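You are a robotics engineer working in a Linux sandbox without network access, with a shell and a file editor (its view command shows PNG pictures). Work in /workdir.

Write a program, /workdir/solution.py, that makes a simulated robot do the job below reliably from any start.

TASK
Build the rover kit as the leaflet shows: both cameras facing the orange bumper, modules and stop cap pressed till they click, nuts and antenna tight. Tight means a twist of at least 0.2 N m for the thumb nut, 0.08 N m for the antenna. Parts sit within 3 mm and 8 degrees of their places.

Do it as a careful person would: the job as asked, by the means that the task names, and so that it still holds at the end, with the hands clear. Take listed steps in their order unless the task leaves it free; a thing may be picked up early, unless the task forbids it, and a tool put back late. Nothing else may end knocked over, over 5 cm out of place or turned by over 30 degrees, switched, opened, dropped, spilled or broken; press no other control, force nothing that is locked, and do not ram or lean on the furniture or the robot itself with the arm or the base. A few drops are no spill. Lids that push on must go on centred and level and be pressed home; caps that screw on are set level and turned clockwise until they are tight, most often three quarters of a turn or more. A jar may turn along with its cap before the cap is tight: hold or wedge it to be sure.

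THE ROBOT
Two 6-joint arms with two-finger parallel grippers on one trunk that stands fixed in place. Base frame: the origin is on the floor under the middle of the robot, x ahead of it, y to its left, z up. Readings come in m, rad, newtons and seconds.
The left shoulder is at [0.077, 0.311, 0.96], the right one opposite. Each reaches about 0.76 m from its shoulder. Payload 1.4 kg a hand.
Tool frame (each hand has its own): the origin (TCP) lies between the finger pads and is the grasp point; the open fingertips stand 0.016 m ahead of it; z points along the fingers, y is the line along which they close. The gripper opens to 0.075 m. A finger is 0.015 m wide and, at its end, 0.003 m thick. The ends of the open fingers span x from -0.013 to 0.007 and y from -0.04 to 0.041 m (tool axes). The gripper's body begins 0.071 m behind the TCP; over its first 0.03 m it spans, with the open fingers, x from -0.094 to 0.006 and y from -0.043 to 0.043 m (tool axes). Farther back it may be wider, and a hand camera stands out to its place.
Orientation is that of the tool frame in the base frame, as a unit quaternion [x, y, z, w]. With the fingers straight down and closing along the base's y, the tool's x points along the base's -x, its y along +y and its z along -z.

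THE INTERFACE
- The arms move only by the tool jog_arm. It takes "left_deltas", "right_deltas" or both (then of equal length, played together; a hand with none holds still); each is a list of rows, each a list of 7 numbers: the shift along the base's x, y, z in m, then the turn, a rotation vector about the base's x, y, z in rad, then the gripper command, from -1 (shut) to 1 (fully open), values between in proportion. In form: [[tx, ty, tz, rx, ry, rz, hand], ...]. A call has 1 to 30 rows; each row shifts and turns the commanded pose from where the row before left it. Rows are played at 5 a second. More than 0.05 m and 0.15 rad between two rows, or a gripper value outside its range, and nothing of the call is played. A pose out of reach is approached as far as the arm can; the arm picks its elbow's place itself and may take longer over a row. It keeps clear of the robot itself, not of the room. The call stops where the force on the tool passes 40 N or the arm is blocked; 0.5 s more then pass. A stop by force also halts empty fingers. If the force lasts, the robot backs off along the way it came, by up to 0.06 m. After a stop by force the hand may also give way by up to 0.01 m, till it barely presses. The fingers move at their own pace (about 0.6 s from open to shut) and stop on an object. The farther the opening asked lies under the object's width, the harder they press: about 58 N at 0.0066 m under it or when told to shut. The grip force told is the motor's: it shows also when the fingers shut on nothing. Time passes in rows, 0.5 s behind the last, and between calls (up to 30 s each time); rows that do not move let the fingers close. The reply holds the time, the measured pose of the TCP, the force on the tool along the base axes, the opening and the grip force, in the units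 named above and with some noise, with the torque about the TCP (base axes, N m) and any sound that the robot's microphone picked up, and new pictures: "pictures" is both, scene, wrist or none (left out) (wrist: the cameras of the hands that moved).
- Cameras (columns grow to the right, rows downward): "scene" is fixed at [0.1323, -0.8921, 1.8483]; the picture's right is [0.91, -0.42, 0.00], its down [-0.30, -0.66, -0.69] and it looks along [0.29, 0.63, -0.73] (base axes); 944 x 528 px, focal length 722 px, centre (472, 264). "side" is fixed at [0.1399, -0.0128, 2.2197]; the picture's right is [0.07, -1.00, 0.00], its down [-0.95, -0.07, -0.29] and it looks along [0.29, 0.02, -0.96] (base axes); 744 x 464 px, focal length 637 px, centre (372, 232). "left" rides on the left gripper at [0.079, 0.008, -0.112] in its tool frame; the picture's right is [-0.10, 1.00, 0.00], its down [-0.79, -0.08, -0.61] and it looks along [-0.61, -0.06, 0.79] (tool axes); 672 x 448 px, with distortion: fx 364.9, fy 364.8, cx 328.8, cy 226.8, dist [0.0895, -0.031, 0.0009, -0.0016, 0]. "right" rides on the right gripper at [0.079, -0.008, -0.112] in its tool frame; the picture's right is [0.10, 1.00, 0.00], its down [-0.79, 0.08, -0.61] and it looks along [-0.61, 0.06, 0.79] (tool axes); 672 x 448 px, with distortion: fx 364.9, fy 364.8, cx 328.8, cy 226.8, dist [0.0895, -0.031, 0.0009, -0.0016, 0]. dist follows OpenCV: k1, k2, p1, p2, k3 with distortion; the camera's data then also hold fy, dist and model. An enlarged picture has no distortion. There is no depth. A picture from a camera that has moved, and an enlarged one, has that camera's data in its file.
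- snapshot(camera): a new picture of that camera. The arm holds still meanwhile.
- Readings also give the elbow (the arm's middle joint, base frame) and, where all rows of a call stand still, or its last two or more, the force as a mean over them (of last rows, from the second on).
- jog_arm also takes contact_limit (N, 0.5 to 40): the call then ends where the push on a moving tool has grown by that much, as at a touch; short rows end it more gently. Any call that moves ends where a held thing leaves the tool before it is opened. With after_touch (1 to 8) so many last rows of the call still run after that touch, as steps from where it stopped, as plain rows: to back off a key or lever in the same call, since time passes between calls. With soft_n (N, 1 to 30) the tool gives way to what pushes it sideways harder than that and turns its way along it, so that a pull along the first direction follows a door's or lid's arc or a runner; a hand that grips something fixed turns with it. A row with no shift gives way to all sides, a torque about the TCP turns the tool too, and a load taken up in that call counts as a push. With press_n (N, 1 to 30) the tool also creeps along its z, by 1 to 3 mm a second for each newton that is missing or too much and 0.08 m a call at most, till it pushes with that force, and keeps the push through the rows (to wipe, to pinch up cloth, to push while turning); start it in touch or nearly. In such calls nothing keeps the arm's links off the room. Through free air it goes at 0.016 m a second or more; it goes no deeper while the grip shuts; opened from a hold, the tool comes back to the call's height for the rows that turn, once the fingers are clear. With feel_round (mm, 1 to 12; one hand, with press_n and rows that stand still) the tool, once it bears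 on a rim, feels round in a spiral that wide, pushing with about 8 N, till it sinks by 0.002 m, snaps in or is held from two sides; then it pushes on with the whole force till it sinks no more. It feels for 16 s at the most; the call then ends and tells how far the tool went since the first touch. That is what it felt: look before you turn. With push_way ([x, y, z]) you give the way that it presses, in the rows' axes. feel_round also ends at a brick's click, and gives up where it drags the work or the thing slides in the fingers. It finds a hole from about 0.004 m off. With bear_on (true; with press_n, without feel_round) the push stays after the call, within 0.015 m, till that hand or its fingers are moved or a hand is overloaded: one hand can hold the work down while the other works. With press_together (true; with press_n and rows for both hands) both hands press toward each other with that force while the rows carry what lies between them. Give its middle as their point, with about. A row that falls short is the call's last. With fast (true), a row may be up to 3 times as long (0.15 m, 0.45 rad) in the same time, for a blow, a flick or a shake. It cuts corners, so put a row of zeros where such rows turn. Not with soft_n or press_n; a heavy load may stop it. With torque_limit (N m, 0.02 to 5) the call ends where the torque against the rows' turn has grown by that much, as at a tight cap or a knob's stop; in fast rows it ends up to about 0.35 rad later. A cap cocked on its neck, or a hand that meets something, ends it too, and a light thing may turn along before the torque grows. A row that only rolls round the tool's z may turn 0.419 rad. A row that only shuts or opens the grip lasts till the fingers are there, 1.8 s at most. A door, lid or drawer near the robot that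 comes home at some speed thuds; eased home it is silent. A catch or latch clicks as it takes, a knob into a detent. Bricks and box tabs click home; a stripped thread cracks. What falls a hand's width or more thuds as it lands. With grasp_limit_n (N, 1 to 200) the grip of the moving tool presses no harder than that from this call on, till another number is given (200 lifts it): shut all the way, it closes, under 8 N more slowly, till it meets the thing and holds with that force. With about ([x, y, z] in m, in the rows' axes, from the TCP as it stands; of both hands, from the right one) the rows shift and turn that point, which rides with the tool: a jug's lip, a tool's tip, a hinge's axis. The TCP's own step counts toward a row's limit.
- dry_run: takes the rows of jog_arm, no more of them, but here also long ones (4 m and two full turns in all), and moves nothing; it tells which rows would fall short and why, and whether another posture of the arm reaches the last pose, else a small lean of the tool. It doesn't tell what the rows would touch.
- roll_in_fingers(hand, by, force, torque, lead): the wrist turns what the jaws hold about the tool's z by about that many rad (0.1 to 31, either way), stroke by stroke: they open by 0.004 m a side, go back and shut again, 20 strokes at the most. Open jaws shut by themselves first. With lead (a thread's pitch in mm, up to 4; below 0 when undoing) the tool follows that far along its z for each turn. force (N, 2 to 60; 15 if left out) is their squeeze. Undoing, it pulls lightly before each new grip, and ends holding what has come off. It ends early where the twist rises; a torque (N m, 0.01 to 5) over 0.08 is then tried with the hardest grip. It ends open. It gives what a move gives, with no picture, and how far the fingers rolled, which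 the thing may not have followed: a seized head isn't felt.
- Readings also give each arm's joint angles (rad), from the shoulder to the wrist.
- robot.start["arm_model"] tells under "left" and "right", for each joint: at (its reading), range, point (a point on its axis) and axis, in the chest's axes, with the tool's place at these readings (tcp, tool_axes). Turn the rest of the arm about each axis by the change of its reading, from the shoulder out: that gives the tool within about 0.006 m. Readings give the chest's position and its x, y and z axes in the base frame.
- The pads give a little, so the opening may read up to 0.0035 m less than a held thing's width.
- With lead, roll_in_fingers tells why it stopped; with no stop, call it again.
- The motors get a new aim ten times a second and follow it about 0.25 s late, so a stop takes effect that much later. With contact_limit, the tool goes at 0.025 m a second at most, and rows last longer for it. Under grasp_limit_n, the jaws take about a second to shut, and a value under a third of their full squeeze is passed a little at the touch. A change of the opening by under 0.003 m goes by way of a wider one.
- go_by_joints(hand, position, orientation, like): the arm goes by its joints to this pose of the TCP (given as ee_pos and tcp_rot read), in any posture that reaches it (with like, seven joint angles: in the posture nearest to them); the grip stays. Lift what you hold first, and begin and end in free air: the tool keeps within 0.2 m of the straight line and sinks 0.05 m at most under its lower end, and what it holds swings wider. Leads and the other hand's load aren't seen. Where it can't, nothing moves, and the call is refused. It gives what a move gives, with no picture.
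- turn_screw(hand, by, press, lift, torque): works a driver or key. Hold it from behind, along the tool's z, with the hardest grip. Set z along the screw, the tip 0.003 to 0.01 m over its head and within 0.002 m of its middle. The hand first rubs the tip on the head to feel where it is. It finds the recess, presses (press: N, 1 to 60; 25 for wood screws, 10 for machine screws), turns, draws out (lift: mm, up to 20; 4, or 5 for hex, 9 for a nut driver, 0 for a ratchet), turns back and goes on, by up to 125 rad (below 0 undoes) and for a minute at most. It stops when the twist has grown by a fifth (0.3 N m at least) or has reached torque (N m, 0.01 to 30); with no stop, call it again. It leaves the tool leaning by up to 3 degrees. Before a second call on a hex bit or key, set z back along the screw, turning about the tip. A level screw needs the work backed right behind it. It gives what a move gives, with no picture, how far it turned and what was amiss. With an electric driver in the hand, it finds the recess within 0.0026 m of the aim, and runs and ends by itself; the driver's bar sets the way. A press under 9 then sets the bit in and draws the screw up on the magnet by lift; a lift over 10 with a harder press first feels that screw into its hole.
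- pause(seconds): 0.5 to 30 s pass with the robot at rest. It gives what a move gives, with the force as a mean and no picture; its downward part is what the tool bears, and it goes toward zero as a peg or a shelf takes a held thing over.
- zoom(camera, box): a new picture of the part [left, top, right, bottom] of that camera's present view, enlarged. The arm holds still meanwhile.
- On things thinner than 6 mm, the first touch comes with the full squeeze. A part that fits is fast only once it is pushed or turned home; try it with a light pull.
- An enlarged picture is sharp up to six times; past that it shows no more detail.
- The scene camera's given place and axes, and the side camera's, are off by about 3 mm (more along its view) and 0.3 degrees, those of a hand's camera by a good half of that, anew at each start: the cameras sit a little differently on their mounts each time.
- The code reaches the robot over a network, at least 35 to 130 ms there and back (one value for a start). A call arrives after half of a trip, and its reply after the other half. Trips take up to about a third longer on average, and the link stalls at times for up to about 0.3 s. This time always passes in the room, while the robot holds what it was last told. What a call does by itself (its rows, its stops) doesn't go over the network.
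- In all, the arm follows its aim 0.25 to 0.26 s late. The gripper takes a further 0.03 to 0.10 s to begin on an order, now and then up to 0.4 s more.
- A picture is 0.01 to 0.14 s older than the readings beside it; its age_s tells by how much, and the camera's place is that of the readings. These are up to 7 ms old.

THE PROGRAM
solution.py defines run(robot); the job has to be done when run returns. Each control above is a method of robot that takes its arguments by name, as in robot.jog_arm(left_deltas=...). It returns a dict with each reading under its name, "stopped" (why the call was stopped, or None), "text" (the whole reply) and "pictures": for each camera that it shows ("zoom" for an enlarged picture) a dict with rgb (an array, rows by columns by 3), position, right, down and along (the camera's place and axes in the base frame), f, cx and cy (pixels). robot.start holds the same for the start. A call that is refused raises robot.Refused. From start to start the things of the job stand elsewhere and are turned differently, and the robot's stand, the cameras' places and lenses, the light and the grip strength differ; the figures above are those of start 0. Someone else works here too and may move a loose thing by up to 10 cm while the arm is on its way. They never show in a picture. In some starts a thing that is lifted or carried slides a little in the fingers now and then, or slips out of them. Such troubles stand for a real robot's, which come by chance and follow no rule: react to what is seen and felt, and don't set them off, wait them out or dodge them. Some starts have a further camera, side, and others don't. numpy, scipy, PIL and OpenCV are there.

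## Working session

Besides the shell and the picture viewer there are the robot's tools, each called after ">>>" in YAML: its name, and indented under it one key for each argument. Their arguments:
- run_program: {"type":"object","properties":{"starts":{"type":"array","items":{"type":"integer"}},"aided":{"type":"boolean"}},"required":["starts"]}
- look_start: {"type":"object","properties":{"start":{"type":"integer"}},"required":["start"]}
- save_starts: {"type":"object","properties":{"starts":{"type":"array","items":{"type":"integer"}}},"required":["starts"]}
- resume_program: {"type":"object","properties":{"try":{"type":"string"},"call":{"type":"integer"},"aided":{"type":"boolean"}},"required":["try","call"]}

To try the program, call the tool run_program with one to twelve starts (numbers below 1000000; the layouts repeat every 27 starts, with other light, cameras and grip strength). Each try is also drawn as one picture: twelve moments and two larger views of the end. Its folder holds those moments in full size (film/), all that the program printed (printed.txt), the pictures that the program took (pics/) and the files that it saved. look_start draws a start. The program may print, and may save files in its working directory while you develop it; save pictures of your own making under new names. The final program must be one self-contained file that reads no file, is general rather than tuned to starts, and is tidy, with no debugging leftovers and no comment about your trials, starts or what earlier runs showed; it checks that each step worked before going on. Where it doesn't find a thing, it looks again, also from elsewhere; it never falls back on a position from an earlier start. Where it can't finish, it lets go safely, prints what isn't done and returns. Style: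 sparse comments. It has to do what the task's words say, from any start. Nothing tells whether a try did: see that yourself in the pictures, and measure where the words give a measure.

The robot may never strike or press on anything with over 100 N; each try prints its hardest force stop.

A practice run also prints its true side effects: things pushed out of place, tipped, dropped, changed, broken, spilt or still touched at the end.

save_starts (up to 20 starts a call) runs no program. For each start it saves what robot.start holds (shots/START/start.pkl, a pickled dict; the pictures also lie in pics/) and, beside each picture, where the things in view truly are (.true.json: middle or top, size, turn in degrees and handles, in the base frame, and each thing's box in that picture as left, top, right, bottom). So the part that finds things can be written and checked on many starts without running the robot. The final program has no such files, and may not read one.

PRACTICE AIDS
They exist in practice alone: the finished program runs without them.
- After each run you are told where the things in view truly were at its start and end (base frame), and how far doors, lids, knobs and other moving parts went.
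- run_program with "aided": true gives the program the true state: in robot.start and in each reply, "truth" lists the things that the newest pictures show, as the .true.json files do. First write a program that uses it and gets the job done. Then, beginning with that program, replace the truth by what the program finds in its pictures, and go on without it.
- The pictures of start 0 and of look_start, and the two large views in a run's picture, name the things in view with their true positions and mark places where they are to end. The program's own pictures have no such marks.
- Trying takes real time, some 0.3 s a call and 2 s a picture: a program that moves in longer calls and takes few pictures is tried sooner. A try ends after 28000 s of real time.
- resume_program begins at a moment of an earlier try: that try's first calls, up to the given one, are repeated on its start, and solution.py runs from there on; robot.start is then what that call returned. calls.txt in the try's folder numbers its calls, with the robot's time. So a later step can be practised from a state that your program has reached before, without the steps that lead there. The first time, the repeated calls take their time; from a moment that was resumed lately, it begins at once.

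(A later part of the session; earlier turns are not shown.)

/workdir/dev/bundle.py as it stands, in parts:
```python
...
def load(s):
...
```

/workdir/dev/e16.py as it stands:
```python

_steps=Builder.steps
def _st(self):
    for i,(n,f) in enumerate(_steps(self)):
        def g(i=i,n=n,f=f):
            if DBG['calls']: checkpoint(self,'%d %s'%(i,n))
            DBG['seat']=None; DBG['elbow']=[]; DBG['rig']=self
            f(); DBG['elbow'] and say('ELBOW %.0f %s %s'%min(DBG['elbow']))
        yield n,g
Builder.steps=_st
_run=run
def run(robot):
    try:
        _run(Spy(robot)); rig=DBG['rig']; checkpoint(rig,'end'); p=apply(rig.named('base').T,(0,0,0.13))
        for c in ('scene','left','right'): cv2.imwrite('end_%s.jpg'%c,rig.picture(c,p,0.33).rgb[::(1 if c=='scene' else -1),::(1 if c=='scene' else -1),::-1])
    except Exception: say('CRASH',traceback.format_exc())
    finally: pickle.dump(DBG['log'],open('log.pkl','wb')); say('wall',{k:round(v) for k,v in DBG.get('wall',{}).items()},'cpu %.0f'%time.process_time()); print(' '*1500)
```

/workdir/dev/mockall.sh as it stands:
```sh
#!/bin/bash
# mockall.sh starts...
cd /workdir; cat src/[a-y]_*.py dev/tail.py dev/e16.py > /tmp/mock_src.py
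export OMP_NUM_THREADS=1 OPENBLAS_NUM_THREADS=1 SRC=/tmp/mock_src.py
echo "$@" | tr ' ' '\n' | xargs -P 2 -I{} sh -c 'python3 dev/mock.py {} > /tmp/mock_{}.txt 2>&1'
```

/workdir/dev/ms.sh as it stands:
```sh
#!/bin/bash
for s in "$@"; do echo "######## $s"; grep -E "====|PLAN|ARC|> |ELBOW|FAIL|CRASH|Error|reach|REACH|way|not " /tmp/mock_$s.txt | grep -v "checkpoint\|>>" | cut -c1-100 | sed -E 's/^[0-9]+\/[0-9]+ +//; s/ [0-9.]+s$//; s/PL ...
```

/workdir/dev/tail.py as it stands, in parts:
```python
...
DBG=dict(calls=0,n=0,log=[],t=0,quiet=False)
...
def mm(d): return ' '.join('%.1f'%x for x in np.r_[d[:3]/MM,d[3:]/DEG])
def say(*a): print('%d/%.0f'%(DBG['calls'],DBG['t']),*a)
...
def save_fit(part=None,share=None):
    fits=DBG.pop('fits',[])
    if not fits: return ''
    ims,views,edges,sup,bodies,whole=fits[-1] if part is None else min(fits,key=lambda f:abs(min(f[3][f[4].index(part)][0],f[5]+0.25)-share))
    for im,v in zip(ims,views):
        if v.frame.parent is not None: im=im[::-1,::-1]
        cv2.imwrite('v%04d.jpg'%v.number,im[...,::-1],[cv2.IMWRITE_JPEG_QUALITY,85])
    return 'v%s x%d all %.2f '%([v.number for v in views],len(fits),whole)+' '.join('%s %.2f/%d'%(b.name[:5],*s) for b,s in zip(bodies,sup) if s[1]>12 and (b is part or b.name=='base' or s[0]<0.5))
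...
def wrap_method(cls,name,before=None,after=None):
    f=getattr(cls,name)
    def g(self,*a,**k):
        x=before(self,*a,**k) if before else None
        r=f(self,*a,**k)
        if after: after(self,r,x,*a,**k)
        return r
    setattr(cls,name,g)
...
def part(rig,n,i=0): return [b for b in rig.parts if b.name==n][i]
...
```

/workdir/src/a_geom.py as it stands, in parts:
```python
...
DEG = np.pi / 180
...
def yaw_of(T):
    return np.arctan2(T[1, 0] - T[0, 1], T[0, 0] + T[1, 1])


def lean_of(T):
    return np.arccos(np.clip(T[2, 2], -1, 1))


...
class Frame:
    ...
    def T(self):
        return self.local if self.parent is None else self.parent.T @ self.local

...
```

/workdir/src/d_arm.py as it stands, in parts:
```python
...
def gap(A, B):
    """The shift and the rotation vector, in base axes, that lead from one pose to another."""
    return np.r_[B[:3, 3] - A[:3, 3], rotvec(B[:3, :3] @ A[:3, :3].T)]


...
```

```bash
cd /workdir; cat >> dev/tail.py <<'E'
_paint=paint
def paint(view,body,*a,**k):
    r=_paint(view,body,*a,**k); c=sys._getframe(1).f_code.co_name
    say('    paint',c,'v%s'%getattr(view,'number','?'),'%.2f'%r); return r
def _match(self,r,x,views,part,*a,**k):
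    if sys._getframe(2).f_code.co_name=='spot': say('  spotfit',save_fit(part,r),'%.2f'%r,'| moved',mm(gap(x,part.T)))
wrap_method(Finder,'match',lambda self,views,part,*a,**k:(sys._getframe(2).f_code.co_name=='spot' and DBG.pop('fits',0),part.T)[1],_match)
wrap_method(Finder,'askew',lambda self,*a:say('> ASKEW'),lambda self,r,x,part,near:say('  askew',r,save_fit(),'at %.0f %.0f %.0f yaw %.0f lean %.0f'%(*(part.T[:3,3]*1000),yaw_of(part.T)/DEG,lean_of(part.T)/DEG)))
wrap_method(Finder,'face',lambda self,part:yaw_of(part.T),lambda self,r,x,part:say('> FACE %.0f -> %.0f'%(x/DEG,yaw_of(part.T)/DEG)))
E
(time timeout 500 dev/mockall.sh 24 18); dev/ms.sh 24 18; tail -n 3 /tmp/mock_24.txt | cut -c1-300; grep -h "wall" runs/*025*/printed.txt 2>/dev/null | head; ls runs | tail -15
```

```text
######## 24
| 1bas e-39(shift_base) | 2dri 1.00 l t44 h-2 e-33(rise) | 3bat 1.00 l t44 h-4 e-4(rise) | 4sho 0.72 r t58 h13 e-46(align) | 5sho 0.82 l t44 h-22 e-24(align) | 6sho 0.81 l t44 h-27 e-24(align) | 7ply 0.37 l t52 h-2 > RELAY e-19(pick) | 8ste paint <genexpr> v196 0.57 paint <genexpr> v196 1.00 > FACE -80 -> 100 0.27 r t32 h-80 > RELAY > SET_DOWN 1.00 r t44 h-62 > LEVEL e-43(rise) | 9tur e-17(shift_base) | 10com 0.10 > DRAG 0.94 l t40 h-57 e-38(pick) | 11lon 0.85 l t44 h-32 e-50(align) | 12lon 0.83 r t58 h13 e-32(align) | 13lon 0.83 l t44 h-40 e-3(align) | 14top 1.00 r t44 h1 e-49(rise) | 15nut 0.10 > RELAY > SET_DOWN 1.00 l t44 h-27 > SCREW ARC l 13 30..-66 t56 ARC r 1 11..11 t68 e-44(rise) | 16nut 0.92 r t52 h-7 > SCREW ARC l 2 -4..-12 t56 ARC r 9 70..6 t68 e-45(rise) | 17nut 1.00 r t44 h-6 > SCREW ARC l 19 44..-100 t64 ARC r 16 97..-23 t64 e-44(rise) | 18sto 0.92 r t52 h24 e-48(rise) | 19lid 1.00 r t44 h-4 e-33(rise) | 20ant 0.92 l t52 h-44 > SCREW ARC l 8 6..-50 t56 ARC r 6 54..14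 t64 e-46(rise) | 21mas 0.93 l t44 h-93 e-43(pick) ==== end 
######## 18
| 1bas e-46(shift_base) | 2dri 1.00 l t44 h-22 e-28(rise) | 3bat 1.00 l t44 h-6 e-1(rise) | 4sho 0.72 l t55 h-13 e-45(align) | 5sho 0.82 l t44 h-19 e-23(align) | 6sho 0.81 l t44 h-24 e-20(align) | 7ply 0.37 l t52 h-0 > RELAY e-12(align) | 8ste paint <genexpr> v197 0.58 paint <genexpr> v197 1.00 > FACE -69 -> 111 0.98 r t44 h-69 > LEVEL e-30(rise) | 9tur e-15(shift_base) | 10com 0.10 > DRAG 0.90 l t36 h-72 e-40(rise) | 11lon 0.85 l t44 h-29 e-42(align) | 12lon 0.83 r t58 h16 e-28(align) | 13lon 0.83 l t44 h-38 e-1(align) | 14top 1.00 r t44 h5 e-42(rise) | 15nut 0.10 > RELAY > SET_DOWN 1.00 l t44 h-27 > SCREW ARC l 14 34..-70 t56 ARC r 2 12..4 t68 e-46(rise) | 16nut 0.92 r t52 h-8 > SCREW ARC l 3 -0..-16 t56 ARC r 9 70..6 t68 e-40(rise) | 17nut 1.00 r t44 h-12 > SCREW ARC l 19 44..-100 t56 ARC r 17 102..-26 t68 e-40(rise) | 18sto 0.92 r t52 h3 e-42(rise) | 19lid 0.10 > RELAY the lidar is out of reach > RECOVER > REVIEW > FIND > ASKEW the lidar is not to be seen > RECOVER > REVIEW > FIND > ASKEW the lidar is not to be seen > RECOVER > REVIEW > FIND > ASKEW the lidar is not to be seen > RECOVER > REVIEW > FIND > ASKEW the lidar is not to be seen > RECOVER > REVIEW > FIND > ASKEW the lidar is not to be seen > RECOVER > REVIEW > FIND > ASKEW the lidar is not to be seen Stopped: the lidar could not be fitted. Not done: lidar, antenna, mast. ==== end 
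703/672 wall {'jog_arm': 0, 'pause': 0, 'zoom': 0} cpu 58
                                                                                                                                                                                                                                                                                                            
sim 671.7000000000004 calls 497 pics 206 cpu 57.749499559402466
1111/2443 wall {'jog_arm': 4178, 'pause': 225, 'zoom': 505} cpu 386
486/654 wall {'jog_arm': 448, 'pause': 110, 'zoom': 628} cpu 240
702/1436 wall {'jog_arm': 1939, 'pause': 159, 'zoom': 390} cpu 363
435/755 wall {'jog_arm': 781, 'pause': 97, 'zoom': 310} cpu 242
1251/2859 wall {'jog_arm': 4909, 'pause': 243, 'zoom': 520} cpu 555
1056/2395 wall {'jog_arm': 4108, 'pause': 201, 'zoom': 446} cpu 360
1218/2764 wall {'jog_arm': 4410, 'pause': 238, 'zoom': 563} cpu 476
825/1683 wall {'jog_arm': 2564, 'pause': 162, 'zoom': 460} cpu 353
1129/2446 wall {'jog_arm': 4130, 'pause': 216, 'zoom': 503} cpu 383
69/86 wall {'jog_arm': 53, 'pause': 18, 'zoom': 94} cpu 20
024_start37
024_start39
024_start41
025_start17
025_start18
025_start19
025_start20
025_start21
025_start22
025_start23
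025_start24
025_start25
025_start26
025_start56
025_start59
real	1m15.349s
user	2m10.806s
sys	0m1.629s
```

```bash
cd /workdir; cat src/c_vision.py
```

```text
# ---------------------------------------------------------------- pictures and fitting

def camera_pose(pic):
    u, _, vt = np.linalg.svd(np.c_[pic['right'], pic['down'], pic['along']])
    return pose(pic['position'], u @ vt)


class View:
    """An enlarged picture (these have no distortion), and the frame of the camera that took it."""

    def __init__(self, pic, frame, gain=1.0):
        self.frame, self.f, self.rgb = frame, float(pic['f']), pic['rgb']
        self.centre = np.array([pic['cx'], pic['cy']]) - 0.5
        self.size = np.array(self.rgb.shape[1::-1])
        self.image = cv2.GaussianBlur(np.float32(self.rgb * np.float32(gain)), (0, 0), 0.6)
        self.slopes = {}

    def balance(self):
        """The gain that gives the bench its usual colour, or None if too little of it shows."""
        grid = np.stack(np.meshgrid(np.linspace(0.42, 0.8, 40), np.linspace(-0.5, 0.45, 90), [BENCH]), -1).reshape(-1, 3)
        uv, z = self.project(grid)
        uv = uv[self.inside(uv) & (z > 0.05)]
        if len(uv) < 300:
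            return None
        rgb = sample(self.image, uv[None])[0]
        t = tone_of(rgb)
        green, warm = t[:, 1] - (t[:, 0] + t[:, 2]) / 2, t[:, 0] - t[:, 2]
        bench = (green > 0.05) & (green < 0.3) & (t.mean(1) > 4.3)
        bench &= max((np.abs(warm - w) < 0.1 for w in np.arange(-0.5, 0.8, 0.02)), key=lambda like: (like & bench).sum())
        return (np.array(GREEN) / np.median(rgb[bench], 0)).astype(np.float32) if bench.sum() > 150 else None

    def project(self, X):
        c = apply(inv(self.frame.T), X)
        return self.f * c[..., :2] / np.maximum(c[..., 2:], 1e-3) + self.centre, c[..., 2]

    def rays(self, uv):
        return unit(np.c_[(uv - self.centre) / self.f, np.ones(len(uv))]) @ self.frame.T[:3, :3].T

    def inside(self, uv):
        return ((uv > 3) & (uv < self.size - 4)).all(-1)

    def slope(self, blur):
        if blur not in self.slopes:
            soft = cv2.GaussianBlur(tone_of(self.image), (0, 0), blur)
            self.slopes[blur] = [blur * 2.5 * g for g in np.gradient(soft, axis=(1, 0))]
        return self.slopes[blur]


def sample(image, uv):
    uv = uv.astype(np.float32)
    return cv2.remap(image, uv[..., 0], uv[..., 1], cv2.INTER_LINEAR, borderMode=cv2.BORDER_REPLICATE)


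def hue_first(d):
    """A difference of tones with its brightness, which shading changes, played down."""
    return d - 0.55 * d.mean(-1, keepdims=True)


def strength(step, expect):
    """From 0 to 1: how well steps of tone across edges agree with the expected ones."""
    size = np.linalg.norm(step, axis=-1)
    sure = np.clip((np.linalg.norm(expect, axis=-1) - 0.15) / 0.25, 0, 1)
    agree = np.clip(0.3 + (unit(hue_first(step)) * unit(expect)).sum(-1), 0.03, 1)
    return size ** 2 / (size ** 2 + (0.12 + 0.2 * sure) ** 2) * (0.6 * (1 - sure) + sure * agree)


class Edges:
    """The visible edge points of one body in one view."""

    def __init__(self, view, body, scene, gap=4.0):
        self.view, self.body = view, body
        T, eye = body.T, view.frame.T[:3, 3]
        P, W = body.model.outline(apply(inv(T), eye))
        X = apply(T, P)
        uv, z = view.project(X)
        along = view.project(X + MM * W @ T[:3, :3].T)[0] - uv
        scale = view.f * MM / np.maximum(z, 1e-3)
        length = np.linalg.norm(along, axis=1)
        keep = (z > 0.03) & view.inside(uv) & (length > 0.15 * scale)
        share = np.cumsum(np.where(keep, np.minimum(1, 2 * length / gap), 0))
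        keep &= np.diff(np.floor(np.r_[0, share + 1e-6])) > 0
        self.points = P[keep]
        if not keep.any():
            return
        uv, scale, along = uv[keep], scale[keep], unit(along[keep])
        normal = along[:, ::-1] * (-1, 1)
        others = [b for b in scene if b is not body] + [body]
        seen = cast(others, eye, view.rays(uv), 0.25 * MM)[0] > np.linalg.norm(X[keep] - eye, axis=1) - 0.2 * MM
        self.points, uv, self.normal, self.scale = self.points[seen], uv[seen], normal[seen], scale[seen]
        aside = self.normal * np.maximum(1.0, 0.6 * self.scale)[:, None]
        rays = view.rays(np.vstack([uv - aside, uv + aside]))
        _, tone, which = cast(others, eye, rays)
        ground = eye + rays * ((BENCH - eye[2]) / np.minimum(rays[:, 2], -1e-6))[:, None]
        tone[(which < 0) & (ground[:, 0] > 0.4) & (ground[:, 0] < 0.8)] = tone_of(np.array(GREEN))
        n = len(uv)
        self.expect = hue_first(np.nan_to_num(tone[n:] - tone[:n]))
        self.border = which[:n] != which[n:]

    def __len__(self):
        return len(self.points)

    def place(self):
        return self.view.project(apply(self.body.T, self.points))[0]

    def jacobian(self):
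        """How the points move in the picture with a twist of the body: n x 2 x 6."""
        T = inv(self.view.frame.T) @ self.body.T
        c = apply(T, self.points)
        a = self.view.f / c[:, 2, None, None] * (T[:2, :3] - (c[:, :2] / c[:, 2:])[:, :, None] * T[2, :3])
        return np.concatenate([a, np.cross(self.points[:, None], a)], axis=2)

    def measure(self, reach):
        """Notes the likeliest edges within reach pixels across each point."""
        self.start = self.place()
        s = np.arange(-reach - 2, reach + 3.0)
        line = self.start[:, None] + s[:, None] * self.normal[:, None]
        along = (self.normal[:, ::-1] * (1, -1))[:, None]
        rgb = sum(sample(self.view.image, line + k * along) for k in (-1.5, 0, 1.5)) / 3
        tone = tone_of(rgb)
        good = strength(tone[:, 2:] - tone[:, :-2], self.expect[:, None] * 0.999)[:, 1:-1]
        rise = np.linalg.norm(rgb[:, 2:] - rgb[:, :-2], axis=2)
        a, b, c = rise[:, :-2], rise[:, 1:-1], rise[:, 2:]
        good = np.where((b >= a) & (b > c) & self.view.inside(line[:, 2:-2]), good, 0)
        where = s[2:-2] + 0.5 * (a - c) / np.minimum(a - 2 * b + c, -1e-6)
        best = np.argsort(-good, axis=1)[:, :5]
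        self.found, self.good = np.take_along_axis(where, best, 1), np.take_along_axis(good, best, 1)

    def match(self, slack):
        """Offsets to the measured edges, how far each is believed, and their noise."""
        noise = np.hypot(0.5, 0.25 * self.scale)
        d = self.found - ((self.place() - self.start) * self.normal).sum(1)[:, None]
        w = self.good * np.exp(-0.5 * np.minimum(d ** 2 / (noise ** 2 + slack ** 2)[:, None], 60))
        total = w.sum(1)
        return (w * d).sum(1) / (total + 1e-12), total / (total + 0.12), noise

    def evidence(self, slack):
        """Information on the body's pose, capped for the errors that all of its edges share."""
        d, weight, noise = self.match(slack)
        J = (self.jacobian() * self.normal[:, :, None]).sum(1)
        w = 0.3 * weight / (noise ** 2 + 0.3 * slack ** 2)
        H, g = J.T @ (w[:, None] * J), J.T @ (w * d)
        middle = self.points.mean(0)
        sight = apply(inv(self.body.T), self.view.frame.T[:3, 3]) - middle
        size = np.ptp(self.points, axis=0).max() + 5 * MM
        bias = 0.06 * MM + 0.1 * MM / self.scale.mean()
        A = adjoint(pose(middle)) * np.r_[[bias] * 3, [2 * bias / size] * 3]
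        depth = np.r_[sight, 0, 0, 0] * 2 * bias / size
        cap = np.linalg.inv(np.eye(6) + H @ (A @ A.T + np.outer(depth, depth)))
        return cap @ H, cap @ g

    def support(self):
        return self.match(0.6)[1]


def search(belief, edges, tries=1200):
    """Coarse alignment: draws errors in the directions that show most, and keeps to the best."""
    stride = max(1, sum(map(len, edges)) // 250)
    moves = [e.jacobian()[::stride] @ belief.relative(e.body, e.view.frame) for e in edges]
    total = sum(map(len, moves))
    J = np.concatenate(moves).reshape(2 * total, -1) / np.sqrt(total)
    size, ways = np.linalg.eigh(J @ belief.P @ J.T)
    main = np.flatnonzero(size > 1.2 ** 2)[-7:]
    if size[-1] < 2.5 ** 2:
        return np.zeros(len(belief.P))
    basis = belief.P @ J.T @ ways[:, main] / np.sqrt(size[main])
    moves = [m @ basis for m in moves]
    rng = np.random.default_rng(0)
    draws, width = 1.3 * rng.normal(size=(tries * len(main) // 6, len(main))), 1.0
    draws[0] = 0
    for _ in range(5):
        score = -0.002 * (draws ** 2).sum(1)
        for e, m in zip(edges, moves):
            normal = e.normal[::stride]
            reach = width * np.sqrt((m ** 2).sum((1, 2)).mean())
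            blur = min((1.5, 2.5, 4.0, 6.0), key=lambda b: abs(b - reach / 5))
            uv = e.place()[::stride] + (draws @ m.reshape(-1, len(main)).T).reshape(len(draws), -1, 2)
            gx, gy = (sample(g, uv) for g in e.view.slope(blur))
            across = gx * normal[:, :1] + gy * normal[:, 1:]
            skew = np.abs(gx * normal[:, 1:] - gy * normal[:, :1]).sum(-1) / (np.abs(across).sum(-1) + 1e-3)
            score += (strength(across, e.expect[::stride]) / (1 + 4 * skew ** 2) * e.view.inside(uv)).sum(1) / total
        best = draws[np.argsort(-score)[:12]]
        width *= 0.5
        n = 50 * len(main)
        draws = best[rng.integers(0, 12, n)] + rng.normal(size=(n, len(main))) * width * 0.6
        draws[:12] = best
    return basis @ best[0]


def fit(belief, views, bodies, scene, tries=1200):
    """Updates the belief so that the bodies' edges lie on those in the views; returns the edges."""
    def gather():
        return [e for e in (Edges(v, b, scene) for v in views for b in bodies) if len(e) > 5]

    edges = gather()
    if not edges:
        return []
    P, x = belief.P, search(belief, edges, tries)
    belief.nudge(x)
    for span in (8, 4):
        edges = gather() if x.any() else edges
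        for e in edges:
            e.measure(span)
        maps = [belief.relative(e.body, e.view.frame) for e in edges]
        for slack in np.geomspace(span / 2.5, 0.4, 5):
            H, g = np.zeros_like(P), np.zeros(len(P))
            for e, A in zip(edges, maps):
                h, b = e.evidence(slack)
                H += A.T @ h @ A
                g += A.T @ b
            s = np.flatnonzero(np.diag(H))
            K = P[:, s] @ np.linalg.inv(np.eye(len(s)) + H[np.ix_(s, s)] @ P[np.ix_(s, s)])
            step = K @ (g + H @ x)[s] - x
            belief.nudge(step)
            x = x + step
    P = P - K @ H[s] @ P
    belief.P = (P + P.T) / 2
    return edges


def support(edges, body=None):
    """The share of outline points that lie on an edge of the picture, and their number."""
    values = [e.support()[e.border] for e in edges if body is None or e.body is body]
    values = np.concatenate(values) if values else np.zeros(0)
    return (values.mean() if len(values) else 0.0), len(values)


def paint(view, body, scene):
    """How well the picture shows a body's colours where it should, from 0 to 1."""
    eye = view.frame.T[:3, 3]
    uv = view.project(apply(body.T, body.model.corners))[0]
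    uv = np.stack(np.meshgrid(*np.linspace(uv.min(0), uv.max(0), 50).T), -1).reshape(-1, 2)
    uv = uv[view.inside(uv)]
    _, tone, which = cast([body] + [b for b in scene if b is not body], eye, view.rays(uv))
    own = (which >= 0) & (which < 100) & ~np.isnan(tone[:, 0])
    if own.sum() < 20:
        return 0.5
    d = hue_first(tone_of(sample(view.image, uv[None, own])[0]) - tone[own])
    return np.exp(-0.5 * (np.linalg.norm(d, axis=1) / 0.45) ** 4).mean()


class Camera:
    def __init__(self, name, pic, frame):
        self.name, self.frame, self.f = name, frame, pic['f']
        self.centre, self.size = np.array([pic['cx'], pic['cy']]), np.array(pic['rgb'].shape[1::-1])
        self.dist, self.gain = pic.get('dist', (0, 0)), None

    def box(self, point, size):
        """The part of the picture that shows a ball of this size round a point."""
        c = apply(inv(self.frame.T), point)
        xy = c[:2] / max(c[2], 0.02)
        r = min(xy @ xy, 1.5)
        half = self.size / 2 / np.clip(self.size[1] * max(c[2], 0.02) / (self.f * size), 1, 6)
        uv = np.clip(self.centre + self.f * xy * (1 + self.dist[0] * r + self.dist[1] * r * r), half, self.size - half)
        return [int(round(x)) for x in (*(uv - half), *(uv + half))]


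# ---------------------------------------------------------------- finding things on the bench

ROUND = ('short spacer', 'long spacer', 'nut', 'lidar', 'stop cap', 'antenna')
CELL = 2.5 * MM
PLAN = np.stack(np.meshgrid(np.arange(0.33, 0.88, CELL), np.arange(-0.64, 0.66, CELL), indexing='ij'), -1)

# colour, its tolerance in hue and brightness, the height, length and width (mm; no width: round) of its face, its foot
LOOKS = {
    'base': (BLACK, 0.10, 0.36, 45, 190, None, 0),
    'plywood deck': (WOOD, 0.12, 0.3, 21, 185, None, 16),
    'top deck': (SLATE, 0.07, 0.18, 21, 185, None, 16),
    'rack': (WOOD, 0.14, 0.35, 8, 380, 48, 0),
    'battery': (YELLOW, 0.25, 0.35, 26, 70, 38, 0),
    'computer': (LEAF, 0.16, 0.45, 26, 76, 50, 0),
    'driver': (RED, 0.3, 0.45, 16, 50, 34, 0),
    'stereo camera': (SILVER, 0.045, 0.9, 26, 88, 24, 0),
    'lidar': (BLUE, 0.22, 0.45, 42, 48, None, 0),
    'stop cap': (RED, 0.3, 0.45, 20, 31, None, 0),
    'nut': (BRASS, 0.25, 0.45, 16, 26, None, 0),
    'short spacer': (BLUE, 0.25, 0.5, 28, 20, None, 0),
    'long spacer': (SILVER, 0.06, 0.5, 42, 20, None, 0),
    'antenna': (BLACK, 0.12, 0.35, 25, 18, None, 0),
    'mast': (WHITE, 0.06, 0.25, 100, 40, 22, 0),
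}


def likeness(tone, name):
    colour, hue, light = LOOKS[name][:3]
    d = tone - tone_of(np.array(colour))
    level = d.mean(-1)
    return np.exp(-0.5 * (((d - level[..., None]) ** 2).sum(-1) / hue ** 2 + (level / light) ** 2))


def candidates(views, name, known, level, right, count=8):
    """Poses on a level surface where colour and outline suit the thing and no known part shows, best first."""
    height, long, wide, foot = LOOKS[name][3:]
    X = np.dstack([PLAN, np.full(PLAN.shape[:2], level + height * MM)])
    like = np.zeros(PLAN.shape[:2], np.float32)
    for view in views:
        uv, z = view.project(X)
        seen = view.inside(uv) & (z > 0.05)
        like[seen] = likeness(tone_of(sample(view.image, uv)), name)[seen]
        seen &= like > 0.03
        eye, rays = view.frame.T[:3, 3], view.rays(uv[seen])
        like[seen] *= eye[2] + cast(known, eye, rays, -MM)[0] * np.minimum(rays[:, 2], -1e-6) < level + 2 * MM
    n = int((long / 2 + 30) * MM / CELL)
    a, b = np.mgrid[-n:n + 1, -n:n + 1] * CELL / MM
    yaws = np.radians(np.arange(-180, 0, 3 if name == 'rack' else 10) if wide else [-90])
    yaws = yaws[np.abs(yaws + np.pi / 2) < 0.5] if name == 'rack' else yaws
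    scores = []
    for yaw in yaws:
        u, v = a * np.cos(yaw) + b * np.sin(yaw), b * np.cos(yaw) - a * np.sin(yaw)
        out = np.maximum(np.abs(u) - long / 2, np.abs(v) - wide / 2) if wide else np.hypot(u, v) - long / 2
        inner, ring = out < 0, (out > 2) & (out < 22)
        scores.append(cv2.filter2D(like.astype(np.float32), -1, (inner / inner.sum() - ring / ring.sum()).astype(np.float32)))
    best, at = np.max(scores, 0) * np.where((PLAN[..., 0] < 0.81) & (PLAN[..., 1] > right), 1, 0.3), np.argmax(scores, 0)
    found = []
    for _ in range(count):
        i, j = np.unravel_index(np.argmax(best), best.shape)
        if best[i, j] < 0.06:
            break
        found.append(flat(*PLAN[i, j], level + foot * MM, yaws[at[i, j]]))
        best[np.linalg.norm(PLAN - PLAN[i, j], axis=2) < min(0.75 * long, 60) * MM] = 0
    return found
```

```bash
cd /workdir; python3 -c "
import json,numpy as np
W=json.load(open('dev/worlds.json'))
for k in sorted(W,key=int):
    print(k,' '.join('%s %.0f,%.0f'%(n[:4],T[0][3]*1000,T[1][3]*1000) for n,T in W[k] if n in('base','lidar','stop cap','computer','battery','driver','stereo camera','nut')))
"; grep -h "PART" runs/025_start18/printed.txt; cat src/f_grips.py
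```

```text
0 base 635,35 batt 482,305 comp 611,434 driv 517,421 ster 451,-230 nut 466,-328 nut 514,-376 lida 683,-350 stop 550,-200 nut 615,-355
1 base 623,44 batt 500,320 comp 654,417 driv 559,427 ster 442,-217 nut 480,-311 nut 512,-365 lida 653,-348 stop 503,-223 nut 560,-330
2 base 663,39 batt 529,343 comp 677,437 driv 450,290 ster 470,-253 nut 494,-381 nut 443,-328 lida 683,-340 stop 523,-228 nut 530,-323
3 base 625,51 batt 457,317 comp 630,423 driv 489,416 ster 442,-197 nut 450,-287 nut 538,-323 lida 743,-350 stop 495,-200 nut 495,-345
4 base 638,40 batt 473,290 comp 706,431 driv 464,419 ster 442,-261 nut 446,-357 nut 515,-353 lida 743,-343 stop 495,-253 nut 585,-335
5 base 652,33 batt 525,328 comp 736,420 driv 521,434 ster 443,-212 nut 478,-358 nut 530,-320 lida 658,-353 nut 555,-380
6 base 644,36 batt 530,332 comp 690,423 driv 554,431 ster 447,-234 nut 469,-389 nut 518,-339 lida 653,-348 stop 515,-290 nut 583,-350
7 base 628,50 batt 500,301 comp 662,432 driv 555,434 ster 473,-207 nut 432,-307 nut 665,-329 lida 740,-318 stop 523,-198 nut 500,-310
8 base 637,44 batt 499,324 comp 626,429 driv 533,416 ster 472,-177 nut 504,-403 nut 443,-260 lida 688,-333 nut 525,-290
9 base 666,35 batt 455,355 comp 690,438 driv 531,308 ster 474,-239 nut 465,-341 nut 530,-377 lida 663,-375 stop 538,-240 nut 548,-308
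10 base 683,42 batt 485,292 comp 661,433 driv 439,377 ster 465,-253 nut 443,-346 nut 534,-305 lida 783,-345 stop 540,-238 nut 550,-348
11 base 636,31 batt 446,277 comp 638,431 driv 531,437 ster 535,-152 nut 483,-346 nut 560,-387 lida 673,-345 stop 540,-285 nut 475,-260
12 base 690,49 batt 512,309 comp 617,436 driv 484,415 ster 438,-250 nut 535,-381 nut 626,-385 lida 783,-373 stop 530,-265 nut 563,-320
13 base 623,40 batt 494,285 comp 698,433 driv 494,441 ster 471,-226 nut 448,-368 nut 529,-352 lida 668,-345 stop 518,-213 nut 583,-333
14 base 679,43 batt 518,333 comp 621,432 driv 467,436 ster 452,-250 nut 440,-366 nut 508,-348 lida 698,-368 stop 523,-233 nut 568,-368
15 base 623,53 batt 468,329 comp 649,429 driv 483,421 ster 474,-200 nut 583,-387 nut 501,-359 lida 768,-338 stop 525,-240 nut 675,-340
16 base 617,28 batt 460,290 comp 629,430 driv 462,415 ster 433,-254 nut 527,-384 nut 525,-333 lida 733,-373 stop 543,-225 nut 593,-338
17 base 652,56 comp 615,430 batt 505,338 driv 451,430 ster 426,-266 lida 673,-356 stop 499,-229 nut 584,-357 nut 516,-330 nut 435,-344
18 base 639,55 comp 646,415 batt 534,242 driv 531,333 ster 443,-257 lida 801,-365 stop 509,-276 nut 707,-324 nut 498,-364 nut 442,-378
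19 base 648,39 comp 640,438 batt 527,320 driv 537,402 ster 462,-219 lida 657,-352 stop 548,-155 nut 526,-299 nut 507,-402 nut 471,-353
20 base 676,49 comp 734,413 batt 514,328 driv 455,396 ster 464,-247 lida 802,-364 stop 520,-229 nut 439,-334 nut 579,-356 nut 518,-299
21 base 654,50 comp 629,436 batt 516,318 driv 443,435 ster 454,-190 lida 666,-369 stop 507,-201 nut 541,-299 nut 458,-330 nut 503,-394
22 base 649,46 comp 681,433 batt 468,352 driv 592,421 ster 456,-209 lida 734,-360 stop 540,-170 nut 433,-322 nut 566,-387 nut 489,-342
23 base 667,31 comp 743,415 batt 465,338 driv 531,406 ster 469,-248 lida 658,-348 stop 543,-194 nut 578,-326 nut 459,-373 nut 522,-314
24 base 643,39 comp 645,422 batt 486,269 driv 479,384 ster 452,-249 lida 655,-347 stop 537,-200 nut 581,-357 nut 536,-356 nut 480,-347
25 base 622,49 comp 720,434 batt 488,343 driv 543,436 ster 453,-229 lida 674,-335 stop 534,-264 nut 535,-353 nut 463,-366 nut 457,-314
26 base 644,-48 batt 464,208 comp 614,327 driv 481,298 ster 514,-199 stop 513,-308 nut 556,-416 nut 446,-357 nut 440,-435 lida 670,-447
37/42 PART base 638.6 54.9 740.1 -90.8
37/42 PART plywood deck 667.1 262.2 756.0 -90.4
37/42 PART top deck 671.4 -185.2 756.0 -85.0
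37/42 PART rack 456.7 53.9 740.0 -87.2
37/42 PART short spacer 449.0 215.2 748.0 -87.2
37/42 PART short spacer 451.1 170.2 748.0 -87.2
37/42 PART short spacer 453.4 125.2 748.0 -87.2
37/42 PART long spacer 455.5 80.3 748.0 -87.2
37/42 PART long spacer 457.8 35.4 748.0 -87.2
37/42 PART long spacer 460.0 -9.6 748.0 -87.2
37/42 PART antenna 462.1 -54.4 748.0 -87.2
37/42 PART mast 464.5 -107.5 748.0 -87.9
37/42 PART computer 646.0 415.2 740.0 -72.1
37/42 PART battery 534.1 242.3 740.0 -96.3
37/42 PART driver 531.4 332.7 740.0 -111.6
37/42 PART stereo camera 443.0 -257.4 740.0 -68.6
37/42 PART lidar 800.7 -364.7 740.0 -90.0
37/42 PART stop cap 508.6 -275.8 740.0 -90.0
37/42 PART nut 706.6 -324.3 740.0 -90.0
37/42 PART nut 497.8 -363.8 740.0 -90.0
37/42 PART nut 442.2 -378.2 740.0 -90.0
37/42 PART bars 667.1 262.2 740.0 -90.4
37/42 PART bars 671.4 -185.2 740.0 -85.0
# ---------------------------------------------------------------- grips and seats

TIP = np.array([7, 0, 16]) * MM
TILTS = np.radians([44, 48, 40, 52, 36, 55, 32, 58, 28, 62, 24, 66, 16, 8])

# where the fingertips go on each part (x, y, z in mm), its width there, and the tool's heading on it
GRIPS = {
    'battery': [((0, y, z), 70, 90) for y, z in ((0, 13), (0, 18), (7, 18))],
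    'driver': [((0, 0, 3), 50, 90)],
    'short spacer': [((0, 0, 18), 18, 90)],
    'long spacer': [((0, 0, 26), 18, 90)],
    'plywood deck': [((x, 4, 8), 3, 90) for x in (-40.5, 40.5)],
    'stereo camera': [((x, 0, z), 24, h) for x, z in ((0, 6), (-15, 6), (15, 6), (-30, 11), (30, 11)) for h in (0, 180)],
    'computer': [((x, 0, 14.5), 50, h) for x in (0, -15, 15) for h in (0, 180)],
    'top deck': [((0, -40, 7), 28, h) for h in (90, 70, 110, 50, 130)],
    'nut': [((0, 0, 3.5), 26, 90)],
    'lidar': [((0, 0, 5), 54, 90), ((0, 0, 11), 54, 90), ((0, 0, 24), 51, 90)],
    'stop cap': [((0, 0, 8), 30, 90)],
    'mast': [((0, 0, 48), 14, h) for h in (90, 0, 180)] + [((0, 0, 85), w, h) for w, h in ((40, 90), (22, 0), (22, 180))],
    'antenna': [((0, 0, 21), 16, 90)],
}

# the part that carries it, its places there (mm), and how far above them it begins to go on
SEATS = {
    'driver': ('base', [(0, 30, 50)], 6.5),
    'battery': ('base', [(0, -35, 50)], 8.5),
    'short spacer': ('base', [(x, y, 50) for x, y in POSTS], 110),
    'plywood deck': ('base', [(0, 0, 86)], 74),
    'stereo camera': ('plywood deck', [(0, -63.8, 5)], 7),
    'computer': ('plywood deck', [(0, 20, 5)], 12),
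    'long spacer': ('base', [(x, y, 91) for x, y in POSTS], 69),
    'top deck': ('base', [(0, 0, 141)], 19),
    'nut': ('base', [(x, y, 145.5) for x, y in POSTS], 14.5),
    'stop cap': ('top deck', [(0, 26, 6)], 6.3),
    'lidar': ('top deck', [(0, -40, 5)], 11),
    'antenna': ('top deck', [(46, 40, 8.8)], 7.2),
    'mast': ('top deck', [(-46, 40, 5)], 17.7),
}
CLICKS = ('driver', 'stereo camera', 'lidar', 'stop cap')
# the squeeze (N) with which it is run down, and the twist (N m) that makes it tight
THREADS = {'nut': (20, 0.42), 'antenna': (18, 0.15)}
SEATED = {'nut': 0.8 * MM, 'antenna': 0.6 * MM}


def hold_for(point, heading, tilt):
    """A part's pose in the tool's frame, with the fingertips just past a point of it."""
    R = aim(heading, tilt)
    return inv(pose((np.array(point) + 3 * np.array([np.cos(heading), np.sin(heading), 0])) * MM - R @ TIP, R))


def heading_of(T):
    return np.arctan2(-T[0, 1], T[1, 1])


def opening(width):
    return min(OPEN, width + (14 if width > 5 * MM else 10) * MM)


@lru_cache(None)
def holds(name, model, tilt):
    """The ways to hold a part at this tilt in which only the pads touch it, each with the width gripped."""
    ways = [(hold_for(point, heading * DEG, tilt), width * MM) for point, width, heading in GRIPS[name]]
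    return [(hold, width) for hold, width in ways
            if all(clearance([Body('gripper', gripper_model(round(w, 3), tips), inv(hold))], [Body(name, model)]) > MM
                   for w, tips in ((opening(width), True), (width + MM, False)))]


class Planner(Rig):
    def ease(self, hand, T, width, part, enough=0.0):
        """Up to 1: how much room the joints, the fingertips and the rest of the arm have there."""
        q, room = hand.joints(T)
        ease = min(1.0, room / 0.35, (q[2] / DEG + 67) / 18)
        others = self.obstacles(hand, [part])
        for tips, room in ((False, 9 * MM), (True, 2.4 * MM)):
            if ease > enough:
                ease = min(ease, clearance([Body('gripper', gripper_model(round(width, 3), tips), T)], others, room) / room)
        return ease

    def stance(self, hand, part, hold, T, rise, width, enough=0.0):
        """The easiest tool pose at which the held part stands at T, and can rise from there."""
        poses = [T @ inv(hold)]
        if part.name in ROUND:
            swing = self.bearing(hand, T[:3, 3]) - heading_of(poses[0])
            poses = [swung(poses[0], T[:3, 3], (swing + a * DEG) * T[:3, 2]) for a in (0, 12, -12, 24, -24, 36, -36, 50, -50, 65, -65)]
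        best = enough, None
        for G in poses:
            if best[0] > 0.97:
                break
            ease = 1.0
            for z in (rise, 0, rise / 2):
                ease = min(ease, self.ease(hand, shifted(G, z * UP), width, part, best[0])) if ease > best[0] else ease
            if ease > best[0] + 0.02 * (best[1] is not None):
                best = ease, G
        return best

    def plan(self, part, goal, rise, least=0.1):
        """The best way to carry a part there: ease, hand, the tool's pose at the part, and the width gripped."""
        best = least, None, None, None
        for tilt in np.r_[TILTS, np.radians([0, -8, -16] * bool(lean_of(part.T) > 4 * DEG))]:
            handy = 1 - 0.6 * abs(tilt - TILTS[0])
            for hand in self.hands:
                for hold, width in holds(part.name, part.model, tilt):
                    enough = (best[0] + 0.02) / handy
                    there, G = self.stance(hand, part, hold, goal, rise, min(opening(width), width + 3 * MM), enough)
                    if G is not None:
                        here, G = self.stance(hand, part, hold, part.T, 0.055, opening(width), enough)
                    if G is not None:
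                        best = handy * min(here, there), hand, G, width
        return best

    def ease_from(self, part, T, goal, rise, least):
        home = part.local
        part.put(T)
        ease = self.plan(part, goal, rise, least)[0]
        part.local = home
        return ease

    def touch(self, hand, paths, part, width, others=(), tilts=(28, 36, 44, 52, 58, 64)):
        """The easiest way to set the fingertips on a point that rides on a part through these poses."""
        best = 0.0, None
        for point, poses in paths:
            for tilt in np.radians(tilts):
                for swing in np.radians([0, -15, 15, -30, 30]):
                    R = aim(self.bearing(hand, point) + swing, tilt)
                    path = [T @ inv(poses[0]) @ pose(point - R @ TIP, R) for T in poses]
                    ease = min(0.75, clearance(hand.shape(path[0], 0.03), others, 0.03) / 0.03)
                    for T in path[::-max(1, len(path) // 3)] + path[:1]:
                        for z in (0.004, 0.03):
                            ease = min(ease, self.ease(hand, shifted(T, z * UP), width, part, best[0])) if ease > best[0] else ease
                    if ease > best[0] + 0.03:
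                        best = ease, path
        return best

    def arc(self, hand, part, T):
        """Tool poses of the widest clockwise stroke round an upright part at T, if possible with the elbow well bent."""
        point, width = GRIPS[part.name][0][:2]
        best = []
        for least, elbow in ((0.55, -44), (0.4, -50), (0.3, -55)):
            for tilt in np.radians([44, 50, 56, 60, 64, 68]):
                run = []
                for heading in self.bearing(hand, T[:3, 3]) + np.radians(np.arange(80, -81, -4)):
                    G = pose(T[:3, 3]) @ inv(hold_for(point, heading, tilt))
                    free = hand.joints(G)[0][2] > elbow * DEG and self.ease(hand, G, opening(width * MM), part, least) > least
                    run = run + [G] if free else []
                    best = max(best, run, key=len)
            if len(best) > 10:
                break
        return best[::2]

    def visible(self, part, T, eye, arms=()):
        """The share of a part at T that shows from a point."""
        marks = apply(T, part.model.points[::max(1, len(part.model.points) // 60)]) - eye
        depth = cast([b for b in self.parts if b is not part] + list(arms), eye, unit(marks))[0]
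        return np.mean(depth > np.linalg.norm(marks, axis=1) - MM)

    def vantage(self, hand, part, poses):
        """A pose from which this hand sees a part well while the other takes it through these tool poses."""
        worker = self.other(hand)
        busy = [b for T in poses for b in worker.shape(T)]
        T = poses[-1] @ inv(worker.T) @ part.T if worker.held is part else part.T
        point, screens = apply(T, (0, 0, 0.005)), worker.shape(poses[-1])[:4]
        across = unit(point - (poses[-1] @ worker.mount)[:3, 3])
        options = [hand.T] + [self.viewpoint(hand, point, distance, self.bearing(hand, point) - hand.sign * swing * DEG, rise * DEG)
                              for distance in (0.3, 0.38, 0.46) for swing in (-15, 0, 15, 30, 45, 60) for rise in (14, 25, 38)]
        scored = []
        for V in options:
            eye = V @ hand.mount
            sight = apply(inv(eye), point)
            if hand.joints(V)[1] > 0.15 and np.abs(sight[:2]).max() < 0.35 * sight[2]:
                seen = self.visible(part, T, eye[:3, 3], screens + hand.shape(V)[:1])
                angle = np.linalg.norm(np.cross(across, unit(point - eye[:3, 3])))
                scored.append((seen * angle / sight[2] ** 0.3 * (1.15 if V is options[0] else 1), V))
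        for _, V in sorted(scored, key=lambda s: -s[0]):
            if self.room(hand, V) > 0.018 and clearance(hand.shape(V), busy, 0.05) > 0.04:
                return V
        return self.rest(hand)

    def rest(self, hand):
        return pose(hand.origin[:3, 3] + (0.3, 0.06 * hand.sign, 0.0), aim(0.2 * hand.sign, 30 * DEG))
```

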